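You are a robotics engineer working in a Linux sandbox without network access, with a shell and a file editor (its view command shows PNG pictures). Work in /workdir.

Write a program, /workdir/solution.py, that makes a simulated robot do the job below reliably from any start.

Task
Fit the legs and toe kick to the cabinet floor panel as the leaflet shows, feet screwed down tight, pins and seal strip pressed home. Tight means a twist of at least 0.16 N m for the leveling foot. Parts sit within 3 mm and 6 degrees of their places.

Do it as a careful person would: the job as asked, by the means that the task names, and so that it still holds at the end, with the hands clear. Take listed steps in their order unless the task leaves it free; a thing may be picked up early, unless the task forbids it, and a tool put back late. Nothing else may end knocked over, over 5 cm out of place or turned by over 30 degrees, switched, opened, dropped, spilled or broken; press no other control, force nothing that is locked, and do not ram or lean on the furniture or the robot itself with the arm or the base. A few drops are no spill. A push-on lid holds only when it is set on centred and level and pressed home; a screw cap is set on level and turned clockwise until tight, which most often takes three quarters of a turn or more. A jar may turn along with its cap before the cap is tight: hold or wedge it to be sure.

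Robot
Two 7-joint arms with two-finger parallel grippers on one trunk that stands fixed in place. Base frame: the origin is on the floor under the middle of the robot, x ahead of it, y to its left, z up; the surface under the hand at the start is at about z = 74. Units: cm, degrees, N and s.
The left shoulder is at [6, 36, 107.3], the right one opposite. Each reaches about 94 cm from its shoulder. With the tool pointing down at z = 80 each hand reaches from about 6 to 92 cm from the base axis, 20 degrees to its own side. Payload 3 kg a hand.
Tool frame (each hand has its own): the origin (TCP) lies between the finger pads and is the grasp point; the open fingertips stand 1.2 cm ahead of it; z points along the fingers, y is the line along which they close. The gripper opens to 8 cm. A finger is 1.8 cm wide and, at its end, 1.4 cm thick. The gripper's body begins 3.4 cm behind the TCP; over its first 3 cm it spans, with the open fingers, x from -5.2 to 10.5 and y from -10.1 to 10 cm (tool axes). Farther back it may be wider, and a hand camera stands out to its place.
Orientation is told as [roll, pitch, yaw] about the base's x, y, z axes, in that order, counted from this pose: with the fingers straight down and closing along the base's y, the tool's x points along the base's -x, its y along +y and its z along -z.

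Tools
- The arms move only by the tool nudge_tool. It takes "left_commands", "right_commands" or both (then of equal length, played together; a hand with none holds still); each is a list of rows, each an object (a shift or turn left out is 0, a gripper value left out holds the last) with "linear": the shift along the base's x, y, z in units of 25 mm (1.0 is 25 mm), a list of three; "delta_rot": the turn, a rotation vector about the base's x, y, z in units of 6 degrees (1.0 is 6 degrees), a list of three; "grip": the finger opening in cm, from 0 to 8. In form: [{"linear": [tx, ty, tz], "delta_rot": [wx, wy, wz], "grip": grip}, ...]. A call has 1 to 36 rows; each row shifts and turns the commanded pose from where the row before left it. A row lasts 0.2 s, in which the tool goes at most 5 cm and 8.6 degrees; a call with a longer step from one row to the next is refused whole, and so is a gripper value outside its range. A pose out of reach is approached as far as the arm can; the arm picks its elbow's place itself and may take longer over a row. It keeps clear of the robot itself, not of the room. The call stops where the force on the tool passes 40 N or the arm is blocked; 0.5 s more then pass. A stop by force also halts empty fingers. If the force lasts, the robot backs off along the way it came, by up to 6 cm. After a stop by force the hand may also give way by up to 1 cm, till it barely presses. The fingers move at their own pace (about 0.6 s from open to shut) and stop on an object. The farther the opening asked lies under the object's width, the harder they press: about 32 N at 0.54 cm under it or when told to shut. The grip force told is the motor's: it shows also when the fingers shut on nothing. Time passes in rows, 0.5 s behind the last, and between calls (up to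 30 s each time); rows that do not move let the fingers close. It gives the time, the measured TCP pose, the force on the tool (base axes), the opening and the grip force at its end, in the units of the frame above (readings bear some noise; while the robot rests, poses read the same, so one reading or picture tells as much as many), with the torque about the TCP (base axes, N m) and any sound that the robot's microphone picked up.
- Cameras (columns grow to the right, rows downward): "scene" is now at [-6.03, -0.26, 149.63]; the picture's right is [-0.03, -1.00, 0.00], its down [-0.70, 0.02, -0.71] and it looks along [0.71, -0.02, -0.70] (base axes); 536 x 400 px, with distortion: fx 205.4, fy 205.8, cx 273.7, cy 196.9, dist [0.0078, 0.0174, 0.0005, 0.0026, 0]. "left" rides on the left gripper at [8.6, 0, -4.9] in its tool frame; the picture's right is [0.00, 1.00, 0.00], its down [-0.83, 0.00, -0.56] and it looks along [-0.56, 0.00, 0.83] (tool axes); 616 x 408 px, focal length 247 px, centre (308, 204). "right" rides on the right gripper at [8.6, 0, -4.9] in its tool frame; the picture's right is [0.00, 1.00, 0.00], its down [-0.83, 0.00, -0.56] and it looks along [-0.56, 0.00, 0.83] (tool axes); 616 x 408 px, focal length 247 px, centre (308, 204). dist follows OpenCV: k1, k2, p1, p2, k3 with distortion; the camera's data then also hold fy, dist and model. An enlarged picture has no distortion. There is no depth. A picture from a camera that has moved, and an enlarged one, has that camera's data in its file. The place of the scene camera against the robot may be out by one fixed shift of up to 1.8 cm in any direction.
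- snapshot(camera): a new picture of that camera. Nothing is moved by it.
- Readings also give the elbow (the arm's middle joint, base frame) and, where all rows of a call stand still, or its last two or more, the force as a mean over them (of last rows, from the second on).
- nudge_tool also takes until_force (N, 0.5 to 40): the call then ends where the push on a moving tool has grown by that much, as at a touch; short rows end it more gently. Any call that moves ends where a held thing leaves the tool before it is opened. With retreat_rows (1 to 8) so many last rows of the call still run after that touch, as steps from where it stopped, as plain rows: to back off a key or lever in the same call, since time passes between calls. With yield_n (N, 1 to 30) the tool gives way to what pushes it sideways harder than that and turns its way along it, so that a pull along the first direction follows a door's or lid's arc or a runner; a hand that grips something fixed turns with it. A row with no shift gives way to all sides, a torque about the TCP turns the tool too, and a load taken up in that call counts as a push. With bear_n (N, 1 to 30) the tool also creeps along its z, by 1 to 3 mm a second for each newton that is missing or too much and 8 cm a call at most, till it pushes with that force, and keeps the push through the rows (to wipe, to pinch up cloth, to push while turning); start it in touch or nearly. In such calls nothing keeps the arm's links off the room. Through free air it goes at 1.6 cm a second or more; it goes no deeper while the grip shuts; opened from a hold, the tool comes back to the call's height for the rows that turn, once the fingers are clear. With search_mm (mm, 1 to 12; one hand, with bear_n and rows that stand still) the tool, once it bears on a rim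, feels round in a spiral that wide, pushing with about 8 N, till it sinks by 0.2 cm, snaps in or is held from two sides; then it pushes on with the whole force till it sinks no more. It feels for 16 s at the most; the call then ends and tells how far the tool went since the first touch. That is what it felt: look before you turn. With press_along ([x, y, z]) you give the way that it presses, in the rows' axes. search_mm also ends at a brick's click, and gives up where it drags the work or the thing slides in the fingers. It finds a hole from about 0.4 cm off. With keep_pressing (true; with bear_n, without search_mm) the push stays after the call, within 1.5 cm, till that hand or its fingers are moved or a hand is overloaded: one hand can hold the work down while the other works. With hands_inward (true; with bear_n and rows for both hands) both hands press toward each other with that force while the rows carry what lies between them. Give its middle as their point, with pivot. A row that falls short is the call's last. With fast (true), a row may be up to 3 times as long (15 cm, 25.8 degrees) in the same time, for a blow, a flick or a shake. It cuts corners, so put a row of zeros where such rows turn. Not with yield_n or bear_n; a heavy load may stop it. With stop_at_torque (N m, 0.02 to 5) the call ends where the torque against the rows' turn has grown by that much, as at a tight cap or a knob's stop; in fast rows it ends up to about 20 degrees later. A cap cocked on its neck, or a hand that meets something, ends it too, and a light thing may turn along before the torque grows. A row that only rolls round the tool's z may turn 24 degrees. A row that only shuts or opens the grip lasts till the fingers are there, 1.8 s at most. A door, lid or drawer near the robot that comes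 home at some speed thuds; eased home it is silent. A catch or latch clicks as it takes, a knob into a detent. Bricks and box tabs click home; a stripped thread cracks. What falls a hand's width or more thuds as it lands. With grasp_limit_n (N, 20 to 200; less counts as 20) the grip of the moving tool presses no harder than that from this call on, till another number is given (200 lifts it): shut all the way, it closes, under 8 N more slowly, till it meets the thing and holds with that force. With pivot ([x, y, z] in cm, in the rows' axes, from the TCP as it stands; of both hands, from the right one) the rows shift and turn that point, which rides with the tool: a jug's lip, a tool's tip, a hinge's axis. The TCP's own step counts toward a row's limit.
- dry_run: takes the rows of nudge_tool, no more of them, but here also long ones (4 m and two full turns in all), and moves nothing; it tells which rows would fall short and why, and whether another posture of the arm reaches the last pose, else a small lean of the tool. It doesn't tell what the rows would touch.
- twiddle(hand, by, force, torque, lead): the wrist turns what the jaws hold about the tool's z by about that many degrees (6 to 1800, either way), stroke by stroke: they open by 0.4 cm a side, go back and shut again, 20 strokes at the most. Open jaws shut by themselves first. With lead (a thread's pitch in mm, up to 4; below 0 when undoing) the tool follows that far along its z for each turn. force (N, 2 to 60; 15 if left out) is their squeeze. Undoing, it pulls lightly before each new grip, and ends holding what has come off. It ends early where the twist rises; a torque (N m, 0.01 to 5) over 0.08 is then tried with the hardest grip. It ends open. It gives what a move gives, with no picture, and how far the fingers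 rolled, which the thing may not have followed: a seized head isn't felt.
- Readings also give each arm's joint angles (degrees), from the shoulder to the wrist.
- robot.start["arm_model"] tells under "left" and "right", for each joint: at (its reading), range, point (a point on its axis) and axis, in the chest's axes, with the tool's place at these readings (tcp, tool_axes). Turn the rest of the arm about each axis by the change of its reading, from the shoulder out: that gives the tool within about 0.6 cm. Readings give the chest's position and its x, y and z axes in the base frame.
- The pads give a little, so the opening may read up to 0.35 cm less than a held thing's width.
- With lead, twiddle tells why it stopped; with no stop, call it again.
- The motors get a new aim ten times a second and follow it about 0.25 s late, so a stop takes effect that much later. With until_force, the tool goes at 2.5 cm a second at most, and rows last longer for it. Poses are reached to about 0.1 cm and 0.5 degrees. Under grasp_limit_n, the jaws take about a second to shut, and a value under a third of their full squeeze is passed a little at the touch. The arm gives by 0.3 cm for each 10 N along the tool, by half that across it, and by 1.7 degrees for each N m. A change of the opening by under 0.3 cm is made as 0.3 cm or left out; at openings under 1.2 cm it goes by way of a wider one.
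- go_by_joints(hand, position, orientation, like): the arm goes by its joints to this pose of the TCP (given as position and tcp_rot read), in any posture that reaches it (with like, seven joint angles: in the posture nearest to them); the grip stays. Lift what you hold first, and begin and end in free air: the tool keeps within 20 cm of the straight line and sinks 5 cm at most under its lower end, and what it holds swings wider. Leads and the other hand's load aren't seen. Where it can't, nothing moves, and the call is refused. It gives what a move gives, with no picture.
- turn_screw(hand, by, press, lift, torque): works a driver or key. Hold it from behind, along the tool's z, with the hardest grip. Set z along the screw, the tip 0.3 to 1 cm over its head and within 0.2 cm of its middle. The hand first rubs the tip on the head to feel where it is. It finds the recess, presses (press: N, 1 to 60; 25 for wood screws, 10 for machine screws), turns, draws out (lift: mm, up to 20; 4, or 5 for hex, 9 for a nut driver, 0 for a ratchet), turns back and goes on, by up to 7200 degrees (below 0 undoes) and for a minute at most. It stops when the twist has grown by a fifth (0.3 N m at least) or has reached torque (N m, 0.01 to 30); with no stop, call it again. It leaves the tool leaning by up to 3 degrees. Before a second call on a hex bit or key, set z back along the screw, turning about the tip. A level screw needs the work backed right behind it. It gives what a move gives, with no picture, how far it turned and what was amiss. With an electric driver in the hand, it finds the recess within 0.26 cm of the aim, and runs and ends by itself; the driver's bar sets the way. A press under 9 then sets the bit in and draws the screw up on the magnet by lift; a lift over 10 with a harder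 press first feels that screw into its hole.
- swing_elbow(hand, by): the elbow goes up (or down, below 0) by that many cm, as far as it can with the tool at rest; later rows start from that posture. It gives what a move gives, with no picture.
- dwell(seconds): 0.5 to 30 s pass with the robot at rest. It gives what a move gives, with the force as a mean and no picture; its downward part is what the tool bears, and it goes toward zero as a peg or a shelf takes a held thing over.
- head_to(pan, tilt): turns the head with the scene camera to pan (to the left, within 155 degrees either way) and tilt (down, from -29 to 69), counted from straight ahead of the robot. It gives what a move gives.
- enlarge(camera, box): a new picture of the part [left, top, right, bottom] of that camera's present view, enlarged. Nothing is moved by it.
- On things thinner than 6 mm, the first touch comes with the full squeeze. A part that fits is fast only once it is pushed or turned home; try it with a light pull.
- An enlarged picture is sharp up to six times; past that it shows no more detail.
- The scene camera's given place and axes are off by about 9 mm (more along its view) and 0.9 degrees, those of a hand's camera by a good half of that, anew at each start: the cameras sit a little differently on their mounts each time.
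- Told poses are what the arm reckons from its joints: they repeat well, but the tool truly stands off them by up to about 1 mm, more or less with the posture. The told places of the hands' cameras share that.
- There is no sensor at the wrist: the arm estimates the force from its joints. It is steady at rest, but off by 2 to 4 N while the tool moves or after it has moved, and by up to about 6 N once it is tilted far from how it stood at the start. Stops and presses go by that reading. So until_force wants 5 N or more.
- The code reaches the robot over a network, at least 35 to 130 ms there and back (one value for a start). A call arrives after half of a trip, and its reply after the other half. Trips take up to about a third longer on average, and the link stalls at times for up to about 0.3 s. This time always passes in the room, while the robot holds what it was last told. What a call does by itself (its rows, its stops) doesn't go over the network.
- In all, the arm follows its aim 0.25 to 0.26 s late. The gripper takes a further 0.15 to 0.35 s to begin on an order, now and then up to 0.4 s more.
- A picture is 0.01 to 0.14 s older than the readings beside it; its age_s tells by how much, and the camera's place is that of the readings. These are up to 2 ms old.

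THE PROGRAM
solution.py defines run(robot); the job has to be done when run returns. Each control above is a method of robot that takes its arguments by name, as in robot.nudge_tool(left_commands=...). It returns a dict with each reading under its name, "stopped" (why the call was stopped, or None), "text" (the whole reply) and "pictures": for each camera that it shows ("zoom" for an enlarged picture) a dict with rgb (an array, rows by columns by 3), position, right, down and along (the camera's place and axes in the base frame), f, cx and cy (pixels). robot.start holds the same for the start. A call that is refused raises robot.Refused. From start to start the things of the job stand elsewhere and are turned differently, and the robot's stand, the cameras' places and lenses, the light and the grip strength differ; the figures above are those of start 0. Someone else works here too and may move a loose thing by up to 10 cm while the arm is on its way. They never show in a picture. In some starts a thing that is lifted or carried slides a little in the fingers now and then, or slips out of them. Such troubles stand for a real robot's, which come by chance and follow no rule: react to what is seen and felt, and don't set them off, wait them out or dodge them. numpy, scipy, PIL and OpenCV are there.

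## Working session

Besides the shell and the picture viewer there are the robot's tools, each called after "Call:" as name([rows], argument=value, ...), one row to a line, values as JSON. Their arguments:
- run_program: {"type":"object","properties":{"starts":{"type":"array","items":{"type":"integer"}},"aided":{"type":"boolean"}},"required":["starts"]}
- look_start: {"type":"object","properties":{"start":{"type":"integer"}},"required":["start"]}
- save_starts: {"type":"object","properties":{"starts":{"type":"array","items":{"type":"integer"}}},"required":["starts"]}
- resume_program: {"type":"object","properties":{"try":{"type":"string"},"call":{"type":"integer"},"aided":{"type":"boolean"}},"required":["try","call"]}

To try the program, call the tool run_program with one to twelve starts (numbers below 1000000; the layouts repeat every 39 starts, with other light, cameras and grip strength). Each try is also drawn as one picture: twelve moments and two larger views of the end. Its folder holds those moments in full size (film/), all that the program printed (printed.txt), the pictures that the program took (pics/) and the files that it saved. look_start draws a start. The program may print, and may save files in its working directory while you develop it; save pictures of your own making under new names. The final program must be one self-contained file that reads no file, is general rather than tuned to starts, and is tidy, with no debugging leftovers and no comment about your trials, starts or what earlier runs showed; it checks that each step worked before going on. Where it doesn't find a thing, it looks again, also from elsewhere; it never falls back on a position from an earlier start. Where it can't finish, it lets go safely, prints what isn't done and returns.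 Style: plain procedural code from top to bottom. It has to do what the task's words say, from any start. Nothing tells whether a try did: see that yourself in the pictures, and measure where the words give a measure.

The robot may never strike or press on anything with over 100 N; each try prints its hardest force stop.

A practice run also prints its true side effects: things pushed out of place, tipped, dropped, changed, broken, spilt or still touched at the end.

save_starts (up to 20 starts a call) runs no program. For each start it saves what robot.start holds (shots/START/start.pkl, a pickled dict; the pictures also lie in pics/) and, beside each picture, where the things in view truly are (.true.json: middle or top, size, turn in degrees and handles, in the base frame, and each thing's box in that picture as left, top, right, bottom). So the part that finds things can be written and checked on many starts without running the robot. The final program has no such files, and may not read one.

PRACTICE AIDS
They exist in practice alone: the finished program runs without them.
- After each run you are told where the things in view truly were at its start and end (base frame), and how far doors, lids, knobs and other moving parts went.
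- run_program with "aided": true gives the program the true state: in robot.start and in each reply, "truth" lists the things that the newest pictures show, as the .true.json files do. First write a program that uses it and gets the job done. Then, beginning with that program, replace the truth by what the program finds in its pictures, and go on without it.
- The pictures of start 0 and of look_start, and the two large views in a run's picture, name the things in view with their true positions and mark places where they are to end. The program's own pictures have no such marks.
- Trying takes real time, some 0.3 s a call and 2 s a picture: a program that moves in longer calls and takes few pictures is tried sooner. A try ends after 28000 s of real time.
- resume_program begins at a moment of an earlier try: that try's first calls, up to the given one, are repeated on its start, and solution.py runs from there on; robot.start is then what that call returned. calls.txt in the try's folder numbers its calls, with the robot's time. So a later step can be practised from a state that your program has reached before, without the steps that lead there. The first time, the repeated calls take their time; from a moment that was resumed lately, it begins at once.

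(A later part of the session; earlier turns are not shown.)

```bash
cd /workdir; sed -n 450,720p src/g_steps.py; cat src/h_main.py
```

```text
    travel(hand, holding_at(hand, goal() @ aside, FITTING[kind][1] + (0.9 if kind in LONG else 1.8)))
    views = views_along(OTHER[hand]) if kind in LONG else [look(hand)]
    refit_held(hand, views)
    if kind == 'pin':
        seen_in_place(on_panel('socket', corner), views)
    if not refit_work(views):
        find_work(OTHER[hand] if kind in LONG else hand)
        return None
    if kind in ('pin', 'seal'):
        seen_in_place(on_panel('socket', corner) if kind == 'pin' else on_panel('board'), views)
    return goal()


def lower(hand, goal, entry, stop):
    """Lowers the held part into its mate until it is stop above its goal, feeling for the way in if it catches."""
    for height, pace, force in ((entry + 0.7, 1.0, 12), (entry + 0.25, 0.4, 10), (stop - 0.15, 0.25, 9)):
        if height < height_over(hand, goal):
            step_to(hand, holding_at(hand, goal, height), pace, until_force=force)
    log('lowered', tool(hand)[:3, 3] - holding_at(hand, goal)[:3, 3], rotation_of(tool(hand) @ inv(holding_at(hand, goal))).round(1))  #DEV
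    if height_over(hand, goal) > entry - 0.3:
        play(hand, [{}] * 5, bear_n=10, search_mm=4, press_along=[0, 0, -1])
        log('searched', tool(hand)[:3, 3] - holding_at(hand, goal)[:3, 3])  #DEV
    if stop + 0.3 < height_over(hand, goal) <= entry - 0.3:
        step_to(hand, shift(z=stop - 0.15 - height_over(hand, goal)) @ tool(hand), 0.25, until_force=15)
        log('poked', tool(hand)[:3, 3] - holding_at(hand, goal)[:3, 3])  #DEV
    return height_over(hand, goal) <= entry - 0.3


def poke(hand, path, stop):
    """Takes the held pin along a path, just clear of what it stood on, and lowers it; tells how high it then is."""
    now, height = tool(hand), height_over(hand, path[-1]) + 0.12
    poses = [shift(z=0.12) @ now] + [shift(*(holding_at(hand, pose, height) - now)[:3, 3]) @ now for pose in path]
    play(hand, rows_for(now, poses), until_force=12)
    step_to(hand, holding_at(hand, path[-1], stop - 0.15), 0.25, until_force=9)
    log('poked', tool(hand)[:3, 3] - holding_at(hand, path[-1])[:3, 3])  #DEV
    return height_over(hand, path[-1])


def lower_pin(hand, goal, corner, stop):
    """Sets the pin's tip in the socket's tab, swings the tab with it, and pokes along that arc for the panel's hole."""
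    socket, deep = on_panel('socket', corner), max(0.85, stop + 0.15)
    for height, pace, force in ((2.7, 1.0, 12), (2.25, 0.4, 10), (stop - 0.15, 0.25, 9)):
        step_to(hand, holding_at(hand, goal, height), pace, until_force=force)
    log('spin', spin_of(socket), 'lowered', tool(hand)[:3, 3] - holding_at(hand, goal)[:3, 3])  #DEV
    for x, y in [*circle(0.18, count=6), *circle(0.34, start=30, end=390, count=6)]:
        if height_over(hand, goal) > 1.5 and poke(hand, [shift(x, y) @ goal], stop) <= 1.5:
            goal = shift(x, y) @ goal
    for miss in (0, 2, -2, 4, -4):
        if deep < height_over(hand, goal) <= 1.5:
            start, swing = socket['pose'], spin_of(socket) + miss
            socket['pose'] = start @ turn(z=swing)
            arc = [start @ turn(z=angle) for angle in np.linspace(0, swing, int(abs(swing) / 4) + 2)[1:]]
            path = [shift(*apply(pose, [TAB, 0, 0]) - apply(start, [TAB, 0, 0])) @ goal for pose in arc]
            poke(hand, path, stop)
            goal = path[-1]
    if height_over(hand, goal) <= deep:
        socket['pose'] = place_of('socket', corner)
    return height_over(hand, goal) <= deep


def lower_board(hand, goal):
    """Brings the board's face up to the tongues and slides it down them, so that its brackets go over them."""
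    for aside, height in ((0.6, 2.6), (-0.15, 2.5), (-0.15, 1.2), (0, -0.15)):
        step_to(hand, holding_at(hand, goal @ shift(aside), height), 0.25, until_force=8)
        log('board', aside, height, tool(hand)[:3, 3] - holding_at(hand, goal)[:3, 3], rotation_of(tool(hand) @ inv(holding_at(hand, goal))).round(1))  #DEV
        if height_over(hand, goal) > max(height, 0) + 0.35:
            return False
    return True


def lower_seal(hand, goal):
    for height, pace in ((1.4, 0.4), (1.1, 0.3), (-0.4, 0.15)):
        step_to(hand, holding_at(hand, goal, height), pace, until_force=14)
        log('seal', height, tool(hand)[:3, 3] - holding_at(hand, goal)[:3, 3], rotation_of(tool(hand) @ inv(holding_at(hand, goal))).round(1))  #DEV
    return height_over(hand, goal) < 1.0


def screw_down(hand):
    """Turns the foot until it is tight, and tells whether it got so."""
    for _ in range(4):
        stopped = call('twiddle', hand=hand, by=1800, force=20, torque=0.3, lead=4)['stopped']
        if stopped:
            return 'torque' in stopped
    return False


def insert(hand, corner, yaw, stop):
    """Lines the held part up and puts it into its mate; tells whether it went in."""
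    kind = STATE['held'][hand]['kind']
    goal, entry = line_up(hand, corner, yaw), FITTING[kind][1]
    if goal is None:
        return False
    if kind == 'pin' and abs(spin_of(on_panel('socket', corner))) > 20:
        square_socket(on_panel('socket', corner), OTHER[hand])
        return False
    if kind == 'pin':
        return lower_pin(hand, goal, corner, stop)
    if kind in LONG:
        return (lower_board if kind == 'board' else lower_seal)(hand, goal)
    return lower(hand, goal, entry, 1.55 if kind == 'foot' else stop)


def set_in(part, corner):
    """Takes a part to its place and leaves it there."""
    kind = part['kind']
    first, _, stops = FITTING[kind]
    hands = [first, OTHER[first]]
    ways = [(0.6 * k, stop, yaw) for k, stop in enumerate(stops) for yaw in range(0, 360, SYMMETRY[kind] or 15)]
    goals = [(cost, place_of(kind, corner) @ shift(z=stop) @ turn(z=yaw)) for cost, stop, yaw in ways]
    part['holds'] = kind
    move = choose(part, goals, hands)
    if move is None:
        return right_seal(part, hands) if kind == 'seal' else turn_over(part, goals, hands)
    take(part, move)
    hand, (_, stop, yaw) = move['hand'], ways[move['index']]
    if not any(insert(hand, corner, yaw, stop) for _ in range(3)):
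        put_aside(hand)
        for mate in things(MATES[kind], state='fitted'):
            if corner in (None, mate['corner']):
                inspect(mate, at_hand=False)
        raise RuntimeError(f'the {kind} did not go into its place')
    on_axis = norm(part['grip'][:2, 3]) < 0.25 and part['grip'][2, 2] < -0.998
    tight = kind == 'foot' and on_axis and screw_down(hand)
    let_go(hand, state='fitted', corner=corner, done=False, tight=tight, pose=place_of(kind, corner) @ turn(z=yaw))


def easiest(point, yaws, opening, hands):
    """The hand, and its pose at a point with one of these turns, that comes down most easily."""
    poses, room = np.array([posture(point, yaw) for yaw in yaws]), room_of(others())
    costs = np.array([hindrance(hand, shift(z=0.4) @ poses, opening, room) + 2 * rank
                      + abs(wrist_state(hand, poses)[1] - read(hand, 'joint angles')[6]) / 300
                      for rank, hand in enumerate(hands)])
    row, column = np.unravel_index(costs.argmin(), costs.shape)
    return hands[row], poses[column]


def press(hand, pose, force):
    """Presses down with the shut fingers to a tool pose; tells how far above it they come to rest."""
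    make_way(hand)
    if read(hand, 'opening') > 0.3:
        set_grip(hand, 0)
    travel(hand, shift(z=2.5) @ pose)
    step_to(hand, shift(z=1.0) @ pose, 0.5, until_force=10)
    step_to(hand, shift(z=-0.3 - 0.03 * force) @ pose, 0.15, until_force=force)
    height = tool(hand)[2, 3] - pose[2, 3]
    log('pressed', force, height)  #DEV
    glide(hand, shift(z=2.5) @ pose)
    return height


def press_home(part, spots):
    """Presses on spots of a part's top, harder if no snap is heard; tells whether it is fully down at all of them."""
    place, hands = place_of(part['kind'], part['corner']), [part['hand'], OTHER[part['hand']]]
    yaws = heading(place[:3, 0]) + np.array([0, 180, 20, -20, 160, 200, 90, -90])
    for force in (24, 38):
        heights = [press(*easiest(apply(place, spot) + 1.2 * UP, yaws, 0, hands), force) for spot in spots]
        if STATE['snaps'] > part['snaps'] and max(heights) < 0.45:
            return True
    return max(np.abs(heights)) < 0.35


def tighten(foot):
    """Takes hold of a foot that stands in its leg and screws it down; tells whether it got tight."""
    hand, pose = easiest(apply(foot['pose'], [0, 0, 1.45]), range(0, 360, 30), 6.2, HANDS[::-1])
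    reach_down(hand, pose, 6.2)
    foot.update(tight=screw_down(hand), hand=hand, pose=place_of('foot', foot['corner']))
    lift(hand)
    return foot['tight']


def square_socket(socket, hand):
    """Turns a socket in its hole until its tab points the right way."""
    reach_down(*easiest(apply(socket['pose'], 2 * UP), range(0, 360, 30), 5.8, [hand]), 5.8)
    call('twiddle', hand=hand, by=float(-spin_of(socket)))
    set_grip(hand, 5.8)
    lift(hand)
    withdraw(hand)
    socket['pose'] = place_of('socket', socket['corner'])


def square_clip(clip, hand):
    """Turns a clip on its leg by shutting the fingers on its tongue where that ought to be, or on the way there."""
    place = clip['pose'] @ turn(z=np.clip(spin_of(clip), -35, 35))
    reach_down(*easiest(apply(place, [3.5, 0, 4.0]), heading(place[:3, 0]) + np.array([0, 180]), 7.5, [hand]), 7.5)
    set_grip(hand, 2.05)
    set_grip(hand, 4)
    lift(hand)
    clip['pose'] = place


def inspect(part, at_hand=True):
    """Looks whether a fitted part sits in its place: from where the hand is, and if in doubt from two more sides."""
    hand = part['hand']
    for first in (True, False):
        if first and part['kind'] in LONG:
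            withdraw('right')
            views = views_along('left')
        elif first and at_hand:
            views = [look(hand)]
        else:
            turns = [(0, -30, -12), (0, -110, 15)] if first else [(0, 10, 0), (0, -70, 10)]
            views = views_of(hand, middle_of(part), turns, 22)
        if refit_work(views) and seen_in_place(part, views):
            return
    part['state'] = 'lost'
    raise RuntimeError(f"the {part['kind']} does not sit in its place")


def check_tab(pin):
    """Makes sure that a pin which stands in the panel's hole also goes through its socket's tab."""
    socket = on_panel('socket', pin['corner'])
    socket['hand'] = pin['hand']
    inspect(socket)
    if abs(spin_of(socket)) > 12:
        pin.update(state='lost', adopted=True)
        raise RuntimeError("the pin stands beside its socket's tab")


def finish(part):
    """Presses home what has to be pressed, and makes sure that the part is as it should be."""
    kind, fast = part['kind'], True
    if kind == 'pin':
        check_tab(part)
    if kind == 'foot':
        fast = part['tight'] or tighten(part)
    if kind in ('pin', 'seal'):
        fast = press_home(part, [(0, y, 1.2) for y in ((0, -11, 11) if kind == 'seal' else (0,))])
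    inspect(part)
    if not fast:
        part['state'] = 'lost'
        raise RuntimeError(f'the {kind} is not fast')
    part['done'] = True


def adopt(part, corner):
    """Counts a part as set in its place if that is where it was found again."""
    kind, place = part['kind'], place_of(part['kind'], corner)
    error = inv(place) @ part['pose']
    highest = dict(pin=1.1, foot=2.1, seal=0.7).get(kind, 0.38)
    askew = kind in ('socket', 'clip', 'board') and abs(heading(error[:3, 0])) > 40
    if norm(error[:2, 3]) < 0.3 and -0.4 < error[2, 3] < highest and lean_of(error) < 6 and not askew:
        height = max(error[2, 3], 0) if kind == 'foot' else 0
        part.update(state='fitted', corner=corner, done=False, tight=False, adopted=True, hand=FITTING[kind][0],
                    pose=place @ shift(z=height) @ turn(z=heading(error[:3, 0])))


def pull_panel():
    """Draws the panel near by its two near sockets, so that either hand reaches all of its holes."""
    for corner, (hand, yaws) in enumerate(zip(HANDS, ((-90, -70, -110), (-60, -45, 120, 135)))):
        hold = inv(panel()['pose']) @ easiest(apply(place_of('socket', corner), 2 * UP), yaws, 5.8, [hand])[1]
        travel(hand, shift(z=HOVER) @ panel()['pose'] @ hold, 5.8)
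        if not refit_work([look(hand)]) or step_to(hand, panel()['pose'] @ hold, 1.0, until_force=12):
            raise RuntimeError('the panel could not be taken by its sockets')
    call('nudge_tool', left_commands=[dict(grip=0)], right_commands=[dict(grip=0)])
    start = panel()['pose']
    goal, yaw = shift(62.6, 0, start[2, 3]), heading(start[:3, 0])
    motions = np.array([shift(*(start + s * (goal - start))[:3, 3]) @ turn(z=yaw * (1 - s)) @ inv(start)
                        for s in np.linspace(0, 1, 25)[1:]])
    call('nudge_tool', **{f'{hand}_commands': rows_for(tool(hand), motions @ tool(hand)) for hand in HANDS})
    move_panel(goal)
    call('nudge_tool', left_commands=[dict(grip=5.6)], right_commands=[dict(grip=5.6)])
    call('nudge_tool', **{f'{hand}_commands': [dict(linear=[0, 0, 0.7])] * 4 for hand in HANDS})
    withdraw('right')
    if not refit_work([look('left')]):
        find_work('left')


# ---------------------------------------------------------------- the job

STEPS = [*product(['socket', 'pin'], range(4)), *product(['leg'], (3, 2, 1, 0)), ('clip', 2), ('clip', 3),
         *product(['foot'], (2, 3, 0, 1)), ('board', None), ('seal', None)]
CORNERS = {0: 'near left ', 1: 'near right ', 2: 'far left ', 3: 'far right ', None: ''}


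def get_ready():
    """Calibrates both hand cameras and finds all the parts."""
    views = []
    STATE['things'] = []
    for hand in HANDS[::-1]:
        STATE['offset'][hand], STATE['mount'][hand] = np.zeros(3), np.eye(4)
        withdraw(OTHER[hand])
        calibrate(hand)
        views += views_of(hand, np.array([88, 8 * SIDE[hand], TABLE + 6]), [(0, 0, -15)]) + survey(hand)[2:3]
    note_fixtures(views)


def steps_left():
    return [(kind, corner) for kind, corner in STEPS if not things(kind, state='fitted', corner=corner, done=True)]


def check_clips():
    for hand, corner in (('left', 2), ('right', 3)):
        clip = on_panel('clip', corner)
        for _ in range(6):
            views = views_of(hand, apply(clip['pose'], [3, 0, 2]), [(0, -80, 10)], 20)
            if not (refit_work(views) and seen_in_place(clip, views)):
                inspect(clip)
            if abs(spin_of(clip)) < 4.5:
                break
            square_clip(clip, hand)


def do_step(kind, corner):
    for part in things(state='lost'):
        find_again(part)
    for part in things(kind, state='loose', adopted=False):
        if on_panel(kind, corner) is None:
            adopt(part, corner)
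    if on_panel(kind, corner) is None:
        if (kind, corner) not in STEPS[:2] and panel()['pose'][0, 3] > 63.6 and not things('leg', state='fitted'):
            pull_panel()
        if kind == 'board':
            check_clips()
        set_in(min(things(kind, state='loose'),
                   key=lambda t: t['pose'][0, 3] + 0.3 * abs(t['pose'][1, 3]) - 100 * t.get('strayed', 0)), corner)
    if on_panel(kind, corner):
        finish(on_panel(kind, corner))


def lift_clear(hand):
    """Lets go of what a hand still holds and lifts it clear."""
    if hand in STATE['held']:
        let_go(hand, state='lost')
    if tool(hand)[2, 3] < 93:
        glide(hand, shift(z=93 - tool(hand)[2, 3]) @ tool(hand))


def succeeds(action, *arguments):
    """Does an action; tells whether it went through, and prints what went wrong if not."""
    try:
        action(*arguments)
    except (RuntimeError, STATE['robot'].Refused) as trouble:
        print(trouble)
        log('TROUBLE', trouble)  #DEV
        return False
    return True


def free_hands():
    for hand in HANDS:
        if hand in STATE['held']:
            succeeds(put_aside, hand)
        succeeds(lift_clear, hand)


def run(robot):
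    STATE.update(robot=robot, reading=robot.start)
    for hand in HANDS:
        STATE['bias'][hand] = (camera_of(robot.start['pictures'][hand]) @ inv(MOUNT))[:3, 3] - read(hand, 'position')
        STATE['offset'][hand] = np.zeros(3)
    ready = any(succeeds(get_ready) for _ in range(3))
    tries = dict.fromkeys(STEPS, 0)
    while ready and steps_left() and tries[steps_left()[0]] < 10:
        step = steps_left()[0]
        checkpoint('%s%s_%d' % (*step, tries[step]))  #DEV
        tries[step] += 1
        if not succeeds(do_step, *step):
            free_hands()
    for hand in HANDS:
        succeeds(withdraw, hand)
    log('real', time.time() - DEV['t0'], 'cpu', time.process_time(), 'left', steps_left())  #DEV
    missing = ', '.join(CORNERS[corner] + kind for kind, corner in steps_left())
    print(f'Not done: {missing}.' if missing else 'Done.')
```

```bash
cd /workdir; cat src/d_arm.py; cat src/dev_hooks.py; ls runs | tail -50
```

```text
# ---------------------------------------------------------------- the hands and the room round them

STATE = dict(robot=None, reading=None, things=[], held={}, snaps=0, bias={}, offset={}, mount={}, cast={})
DOWN = np.diag([-1.0, 1.0, -1.0, 1.0])
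MOUNT = np.array([[0, -0.8266, -0.5628, 8.6], [1, 0, 0, 0], [0, -0.5628, 0.8266, -4.9], [0, 0, 0, 1]])
SIDE, OTHER = dict(left=1, right=-1), dict(left='right', right='left')


def slab(outline, half_width):
    return np.array([[x, y, z] for x, z in outline for y in (-half_width, half_width)], float)


# The hand's body, camera, rear box and wrist in the tool frame, each a little larger than it is.
HAND_BODY = [slab([(-3.0, -3.2), (3.0, -3.2), (3.2, -10), (-3.2, -10)], 10.6),
             slab([(8.55, -4.0), (10.8, -6.5), (9.0, -8.2), (2.8, -9), (2.8, -5)], 2.5),
             slab([(-5.4, -4.3), (-2.8, -4.3), (-2.8, -9), (-5.4, -9)], 2.5),
             np.array([[*p, z] for p in circle(6.7, count=8) for z in (-9.5, -28)])]


def finger_pieces(opening):
    sections = [[(1.2, 0, 1.45), (-1.0, 0, 1.65)], [(-1.0, 0.4, 1.75), (-3.4, 0.3, 2.8)]]
    return [np.array([[x, side * (opening / 2 + y), z] for x in (-0.92, 0.92) for z, *ys in rows for y in ys])
            for side in (-1, 1) for rows in sections]


def surface_of(corners, spacing):
    """Points spread over those faces of a convex piece of the hand that are not turned to the arm."""
    hull = ConvexHull(corners)
    shares = sorted(((i, j, 24 - i - j) for i in range(25) for j in range(25 - i)), key=np.count_nonzero)
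    points = np.einsum('sk,tkd->std', shares, corners[hull.simplices[hull.equations[:, 2] > -0.8]]).reshape(-1, 3) / 24
    return points[np.unique((points / spacing).round(), axis=0, return_index=True)[1]]


BODY_POINTS = np.vstack([surface_of(corners, spacing) for corners, spacing in zip(HAND_BODY, (1.0, 1.0, 1.0, 2.5))])
FINGER_POINTS = np.vstack([surface_of(corners, 0.45) for corners in finger_pieces(1.0)])


def finger_points(opening):
    return FINGER_POINTS + np.multiply.outer((opening - 1) / 2, np.sign(FINGER_POINTS) * [0, 1, 0])


def things(kind=None, **features):
    return [t for t in STATE['things']
            if kind in (None, t['kind']) and all(t.get(name) == value for name, value in features.items())]


def middle_of(thing):
    return apply(thing['pose'], MODELS[thing['kind']]['middle'])


def others(*left_out):
    """All things that stand on the bench, but for those named."""
    return [t for t in things() if t['state'] not in ('held', 'lost') and not any(t is u for u in left_out)]


def solids_of(standing):
    return [(middle_of(t), MODELS[t['kind']]['radius'], placed_solids(MODELS[t['kind']]['solids'], t['pose']))
            for t in standing]


# The map of the bench: the size of a cell, the place of the first, their number, and safety margins in cells.
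CELL, FIRST_CELL, CELLS, MARGINS = 0.15, np.array([35.0, -66.0]), (600, 880), (1, 3, 6, 9)


def cells_of(points):
    return tuple(((points[..., k] - FIRST_CELL[k]) / CELL + 0.5).astype(int).clip(0, CELLS[k] - 1) for k in (0, 1))


def room_of(standing, margins=MARGINS):
    """Maps of how high the bench and these things on it stand, with the things widened by each margin."""
    heights = np.full(CELLS, TABLE, np.float32)
    for thing in standing:
        model = MODELS[thing['kind']]
        for corners, planes in zip(model['pieces'], placed_solids(model['solids'], thing['pose'])):
            box = tuple(slice(cells.min(), cells.max() + 1) for cells in cells_of(apply(thing['pose'], corners)))
            points, upper = FIRST_CELL + CELL * np.moveaxis(np.mgrid[box], 0, -1), planes[:, 2] > -1e-6
            z = -(points @ planes[:, :2].T + planes[:, 3]) / np.where(abs(planes[:, 2]) < 1e-6, 1e-6, planes[:, 2])
            top = z[..., upper].min(-1)
            heights[box] = np.maximum(heights[box], np.where(top > z[..., ~upper].max(-1), top, 0))
    return np.array([cv2.dilate(heights, cv2.getStructuringElement(cv2.MORPH_ELLIPSE, (2 * k + 1, 2 * k + 1)))
                     for k in margins])


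def clearance(poses, points, maps):
    """For each map and pose, how far the points could still sink."""
    points = apply_each(poses, points)
    return (points[..., 2] - maps[(..., *cells_of(points))]).min(-1)


def hand_clearance(poses, opening, room):
    """The same for a hand, whose body keeps a wider margin than its fingers."""
    return np.minimum(clearance(poses, finger_points(opening), room[:-1]), clearance(poses, BODY_POINTS, room[1:]))


def wrist_state(hand, poses):
    """For a tool pose, or many: how much reach is to spare, and the angle of the last joint."""
    x, y, z = np.einsum('...ij,...i->j...', poses[..., :3, :3], [6.0, 36.0 * SIDE[hand], 107.3] - poses[..., :3, 3])
    return 71.9 - np.hypot(np.hypot(x, y) - 8.8, z + 20.7), wrap(SIDE[hand] * heading([x, y]) + 45) - 45


def within_reach(hand, pose, spare):
    """The pose, drawn toward the shoulder until the arm has this much reach to spare."""
    while wrist_state(hand, pose)[0] < spare and pose[0, 3] > 40:
        pose = shift(*0.2 * unit(np.r_[[6.0, 36.0 * SIDE[hand]] - pose[:2, 3], 0])) @ pose
    return pose


def strain(hand, poses):
    """How near tool poses are to the arm's limits: 0 is easy, and more than 9 cannot be done."""
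    reach, roll = wrist_state(hand, poses)
    return (99 * ((reach < 0.15) | (roll < -195) | (roll > 108) | (poses[..., 2, 2] > -0.55))
            + 0.6 * np.maximum(0, 1 - reach / 1.5) + np.maximum(0, abs(roll + 45) - 125) / 40)


# ---------------------------------------------------------------- moving

def call(name, **arguments):
    reply = getattr(STATE['robot'], name)(**arguments)
    if 'left_position' in reply:
        STATE['reading'] = reply
    STATE['snaps'] += 'snap' in str(reply.get('heard'))
    dev_call(name, arguments, reply)  #DEV
    return reply


def read(hand, what):
    return np.array(STATE['reading'][f'{hand}_{what}'], float)


def tool(hand):
    pose = shift(*(read(hand, 'position') + STATE['bias'][hand] + STATE['offset'][hand]))
    pose[:3, :3] = Rotation.from_euler('xyz', read(hand, 'tcp_rot'), degrees=True).as_matrix()
    return pose @ DOWN


def posture(position, yaw, tilt=(0, 0, 0)):
    """The pose of a tool that points down, is turned by yaw and then leaned by a rotation vector."""
    return shift(*position) @ turn(*tilt) @ turn(z=yaw) @ DOWN


def numbers_of(hand, pose, roll=None):
    """Position, yaw and lean of a tool pose, with the yaw unwound as the last joint's range demands."""
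    tilt = unit(np.cross(-UP, pose[:3, 2])) * (180 - lean_of(pose))
    yaw = heading((turn(*-tilt) @ pose @ DOWN)[:3, 0])
    roll = wrist_state(hand, pose)[1] if roll is None else roll
    about = heading(pose[:2, 3] - [6.0, 36.0 * SIDE[hand]]) + SIDE[hand] * roll
    return np.r_[pose[:3, 3], about + wrap(yaw - about), tilt]


def here(hand):
    return numbers_of(hand, tool(hand), read(hand, 'joint angles')[6])


def between(start, end, pace):
    """Poses from one set of numbers to another, a row apart, starting and ending gently."""
    change = end - start
    length = max(norm(change[:3]) / pace, (abs(change[3]) + norm(change[4:])) / 8, 0.1)
    ease = [1 / 3, 2 / 3] if length > 2 and pace > 1 else []
    shares = np.cumsum([*ease, *np.ones(int(np.ceil(length - len(ease)))), *ease[::-1]])
    return [posture(n[:3], n[3], n[4:]) for n in start + np.outer(shares / shares[-1], change)]


def rows_for(start, poses):
    return [dict(linear=list((b[:3, 3] - a[:3, 3]) / 2.5), delta_rot=list(rotation_of(b @ inv(a)) / 6))
            for a, b in zip([start, *poses], poses)]


def play(hand, rows, **options):
    """Plays rows for one hand and tells why they were stopped, if they were. A lost load raises."""
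    start = tool(hand)
    for first in range(0, len(rows), 36):
        stopped = call('nudge_tool', **{f'{hand}_commands': rows[first:first + 36]}, **options)['stopped']
        load = STATE['held'].get(hand)
        if load and ('left the tool' in (stopped or '') or read(hand, 'opening') < load['width'] - 0.6):
            back = (start - tool(hand))[:3, 3]
            load.update(pose=shift(*unit(back) * min(norm(back) / 2, 6)) @ tool(hand) @ load['grip'], state='lost')
            del STATE['held'][hand]
            raise RuntimeError(f"the {load['kind']} slipped out of the fingers")
        if stopped:
            return stopped
    return None


def glide(hand, target, pace=3.5, grip=None, **options):
    """Goes straight to a pose; pace is in cm a row."""
    start = here(hand)
    end = numbers_of(hand, target)
    if abs(wrap(end[3] - start[3])) < 15:
        end[3] = start[3] + wrap(end[3] - start[3])
    rows = rows_for(tool(hand), [within_reach(hand, pose, 0) for pose in between(start, end, pace)])
    if grip is not None:
        rows[0]['grip'] = grip
    return play(hand, rows, **options)


def error_of(hand, target):
    now = tool(hand)
    return max(norm(target[:3, 3] - now[:3, 3]), 0.2 * norm(rotation_of(target @ inv(now))))


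def step_to(hand, target, pace, **options):
    """A short, exact move. Turns smaller than the play in the joints are left out."""
    now = tool(hand)
    if norm(rotation_of(target @ inv(now))) > 0.6:
        return glide(hand, target, pace, **options)
    count = int(np.ceil(norm(target[:3, 3] - now[:3, 3]) / pace + 1e-6))
    return play(hand, [dict(linear=list((target[:3, 3] - now[:3, 3]) / count / 2.5))] * count, **options)


def settle(hand, target, within):
    """Corrects what is left between the tool and a pose near it."""
    for _ in range(2):
        if error_of(hand, target) > within:
            step_to(hand, target, 1.0)
    return error_of(hand, target) < max(2 * within, 0.3)


def set_grip(hand, opening):
    play(hand, [dict(grip=min(float(opening), 8.0))])
    return float(read(hand, 'opening'))


def travel(hand, target, grip=None):
    """Goes up, across and down to a pose, as low as the things on the bench allow; a load is given room to slide."""
    if wrist_state(hand, target)[0] < -0.1:
        raise RuntimeError(f'the {hand} hand does not reach where it is needed')
    start, end, load = here(hand), numbers_of(hand, target), STATE['held'].get(hand)
    level = max(start[2], end[2], 88 if things(state='lost') and not load else 0)
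    across = np.array(between(*(np.r_[n[:2], level, n[3:]] for n in (start, end)), 0.8))
    room = room_of(others(), MARGINS[2:])
    gap = hand_clearance(across, max(read(hand, 'opening'), grip or 0), room).min()
    if load:
        gap = min(gap, clearance(across @ load['grip'], MODELS[load['kind']]['skin'], room[0]).min() - 1)
    level = max(level, min(level + 0.9 - gap, 104))
    over = [np.r_[n[:2], level, n[3:]] for n in (start, end)]
    legs = [between(a, b, 3.5) for a, b in zip([start, *over], [*over, end]) if norm(a - b) > 0.01]
    rows = rows_for(tool(hand), [within_reach(hand, pose, 0) for pose in sum(legs, [])])
    if grip is not None and rows:
        rows[len(legs[0]) if level > start[2] + 0.01 and len(legs) > 1 else 0]['grip'] = grip
    stopped = play(hand, rows)
    if not settle(hand, target, 0.4):
        raise RuntimeError(f'the {hand} hand did not get where it was sent ({stopped})')


def arm_can(hand, targets):
    """Asks the robot whether the arm can go through these poses from where it is."""
    make_way(hand)
    stops = [here(hand), *(numbers_of(hand, target) for target in targets)]
    numbers = np.vstack([np.linspace(a, b, 9)[1:] for a, b in zip(stops, stops[1:])])
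    rows = rows_for(tool(hand), [posture(n[:3], n[3], n[4:]) for n in numbers])
    reply = call('dry_run', **{f'{hand}_commands': rows})
    log('dry', reply['text'])  #DEV
    return f'{hand} hand would fall short' not in reply


def rest_pose(hand):
    return posture([48, 38 * SIDE[hand], 103], 0)


def unwind(hand):
    """Gives an arm whose elbow has wandered off, or has stretched through, its usual posture again."""
    joints = read(hand, 'joint angles')
    if max(abs(joints[[0, 2]])) > 85 or joints[3] < 27:
        log('unwind', hand, joints)  #DEV
        glide(hand, shift(z=max(97 - tool(hand)[2, 3], 1)) @ tool(hand))
        call('go_by_joints', hand=hand, position=list(rest_pose(hand)[:3, 3]), orientation=[0, 0, 0],
             like=[0, -20, 0, 135, 0, 65, 0])


def withdraw(hand):
    unwind(hand)
    if error_of(hand, rest_pose(hand)) > 3:
        travel(hand, rest_pose(hand))


def make_way(hand):
    """Gets an empty hand ready to work, and the other one out of its way."""
    withdraw(OTHER[hand])
    if hand not in STATE['held']:
        unwind(hand)


# ---------------------------------------------------------------- looking

def camera_of(picture):
    camera = shift(*picture['position'])
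    camera[:3, :3] = Rotation.from_matrix(np.array([picture[k] for k in ('right', 'down', 'along')]).T).as_matrix()
    return camera


def look(hand):
    """A view from a hand's camera."""
    picture = call('snapshot', camera=hand)['pictures'][hand]
    told = camera_of(picture)
    if hand not in STATE['cast']:
        colours = cv2.blur(picture['rgb'], (5, 5)).reshape(-1, 3).astype(float)
        STATE['cast'][hand] = np.median(colours[colours[:, 2] >= np.percentile(colours[:, 2], 88)], 0)
    pose = shift(*STATE['offset'][hand]) @ told @ inv(MOUNT)
    fingers = [apply(pose, corners) for corners in finger_pieces(read(hand, 'opening'))]
    view = make_view(picture, pose @ MOUNT @ STATE['mount'][hand], STATE['cast'][hand], fingers)
    view.update(tool=pose, told=told)
    view['blockers'] += [planes_of(apply(tool(OTHER[hand]), corners))
                         for corners in HAND_BODY + finger_pieces(read(OTHER[hand], 'opening'))]
    for holder, part in STATE['held'].items():
        part['pose'] = tool(holder) @ part['grip']
    dev_view(hand, picture, view)  #DEV
    return view


def viewpoint(hand, point, yaw, pitch, distance):
    """A tool pose from which the camera looks at a point, drawn back as far as the arm's reach demands."""
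    pose = posture([0, 0, 0], yaw) @ turn(y=pitch)
    return within_reach(hand, shift(*(point - apply(pose @ MOUNT, [0, 0, distance]))) @ pose, 1.5)


DEV = dict(log=open('log.txt', 'w'), views=0, calls=0, truth={}, save=True, t0=time.time())  #DEV
np.set_printoptions(precision=3, suppress=True, linewidth=220)  #DEV
def log(*a):  #DEV
    t = STATE['reading']['time'] if STATE['reading'] else 0  #DEV
    print('[%d %.0f]' % (DEV['calls'], t), *[round(x, 3) if isinstance(x, float) else x for x in a], file=DEV['log'], flush=True)  #DEV
def desc(T): return '%s yaw %.1f lean %.1f' % (T[:3, 3].round(2), heading(T[:3, 0]), lean_of(T))  #DEV
def dev_call(name, arguments, reply):  #DEV
    DEV['calls'] += 1  #DEV
    if 'truth' in reply: DEV['truth'] = reply['truth']  #DEV
    if name in ('nudge_tool', 'twiddle', 'dwell'):  #DEV
        hand = arguments.get('hand') or ('left' if 'left_commands' in arguments else 'right')  #DEV
        extra = {k: str(v).split('; the commanded')[0].replace('the force on the tool changed by as much as was asked', 'FORCE') for k, v in reply.items() if not k.startswith(('left_', 'right_', 'chest', 'head', 'stopped in', 'left joints', 'right joints')) and k not in ('text', 'time', 'pictures', 'truth') and v}  #DEV
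        opts = {k: v for k, v in arguments.items() if not k.endswith('commands')}  #DEV
        log('    .', hand[0], len(arguments.get(hand + '_commands', [])), opts or '', tool(hand)[:3, 3].round(2), read(hand, 'tcp_rot'), 'F', read(hand, 'contact_force'), 'g', read(hand, 'opening'), read(hand, 'finger_force'), 'q', read(hand, 'joint angles').round().astype(int), extra or '')  #DEV
def dev_view(hand, picture, view):  #DEV
    DEV['views'] += 1; view['id'] = DEV['views']  #DEV
    log('    view', view['id'], hand, picture['f'])  #DEV
    if DEV['save']: pickle.dump(dict(picture=dict(picture, rgb=cv2.imencode('.png', picture['rgb'])[1]), camera=view['camera'], cast=STATE['cast'][hand], fingers=view['fingers'], tool=view['tool'], told=view['told'], truth=DEV['truth'], things=[dict(kind=t['kind'], pose=t['pose'], state=t['state']) for t in things()]), open('v%03d.pkl' % view['id'], 'wb'))  #DEV
def checkpoint(name):  #DEV
    log('CHECKPOINT', name, 'call', DEV['calls'])  #DEV
    pickle.dump(({k: v for k, v in STATE.items() if k not in ('robot', 'reading')}, DEV['calls']), open('cp_%s.pkl' % name, 'wb'))  #DEV
def truth_of(part):  #DEV
    c = middle_of(part); T = DEV['truth']  #DEV
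    t = min(T, key=lambda t: norm(np.array(t['centre']) - c)) if T else None  #DEV
    return t and (t['name'], t['centre'], t['yaw'], t['tilt'], t['foot_top_z'])  #DEV
def resume(robot):  #DEV
    if 'RESUME' not in globals(): return False  #DEV
    import base64  #DEV
    state, DEV['calls'] = pickle.loads(base64.b64decode(RESUME)); DEV['views'] = 200  #DEV
    STATE.update(state); STATE.update(robot=robot, reading=robot.start)  #DEV
    if 'left_position' not in robot.start: call('dwell', seconds=0.5)  #DEV
    return True  #DEV
018_start18
018_start2
018_start4
018_start5
018_start6
019_start12
019_start13
019_start15
019_start19
019_start3
019_start39
019_start40
019_start45
019_start50
019_start7
019_start8
019_start9
020_start78
020_start80
020_start82
020_start83
020_start88
020_start92
020_start94
020_start95
020_start96
020_start97
021_start1
021_start10
021_start14
021_start17
021_start4
021_start6
022_start10
022_start17
022_start4
023_start120
023_start125
023_start130
023_start20
023_start21
023_start22
023_start23
023_start24
023_start25
023_start26
024_start104
024_start130
024_start26
024_start65
```

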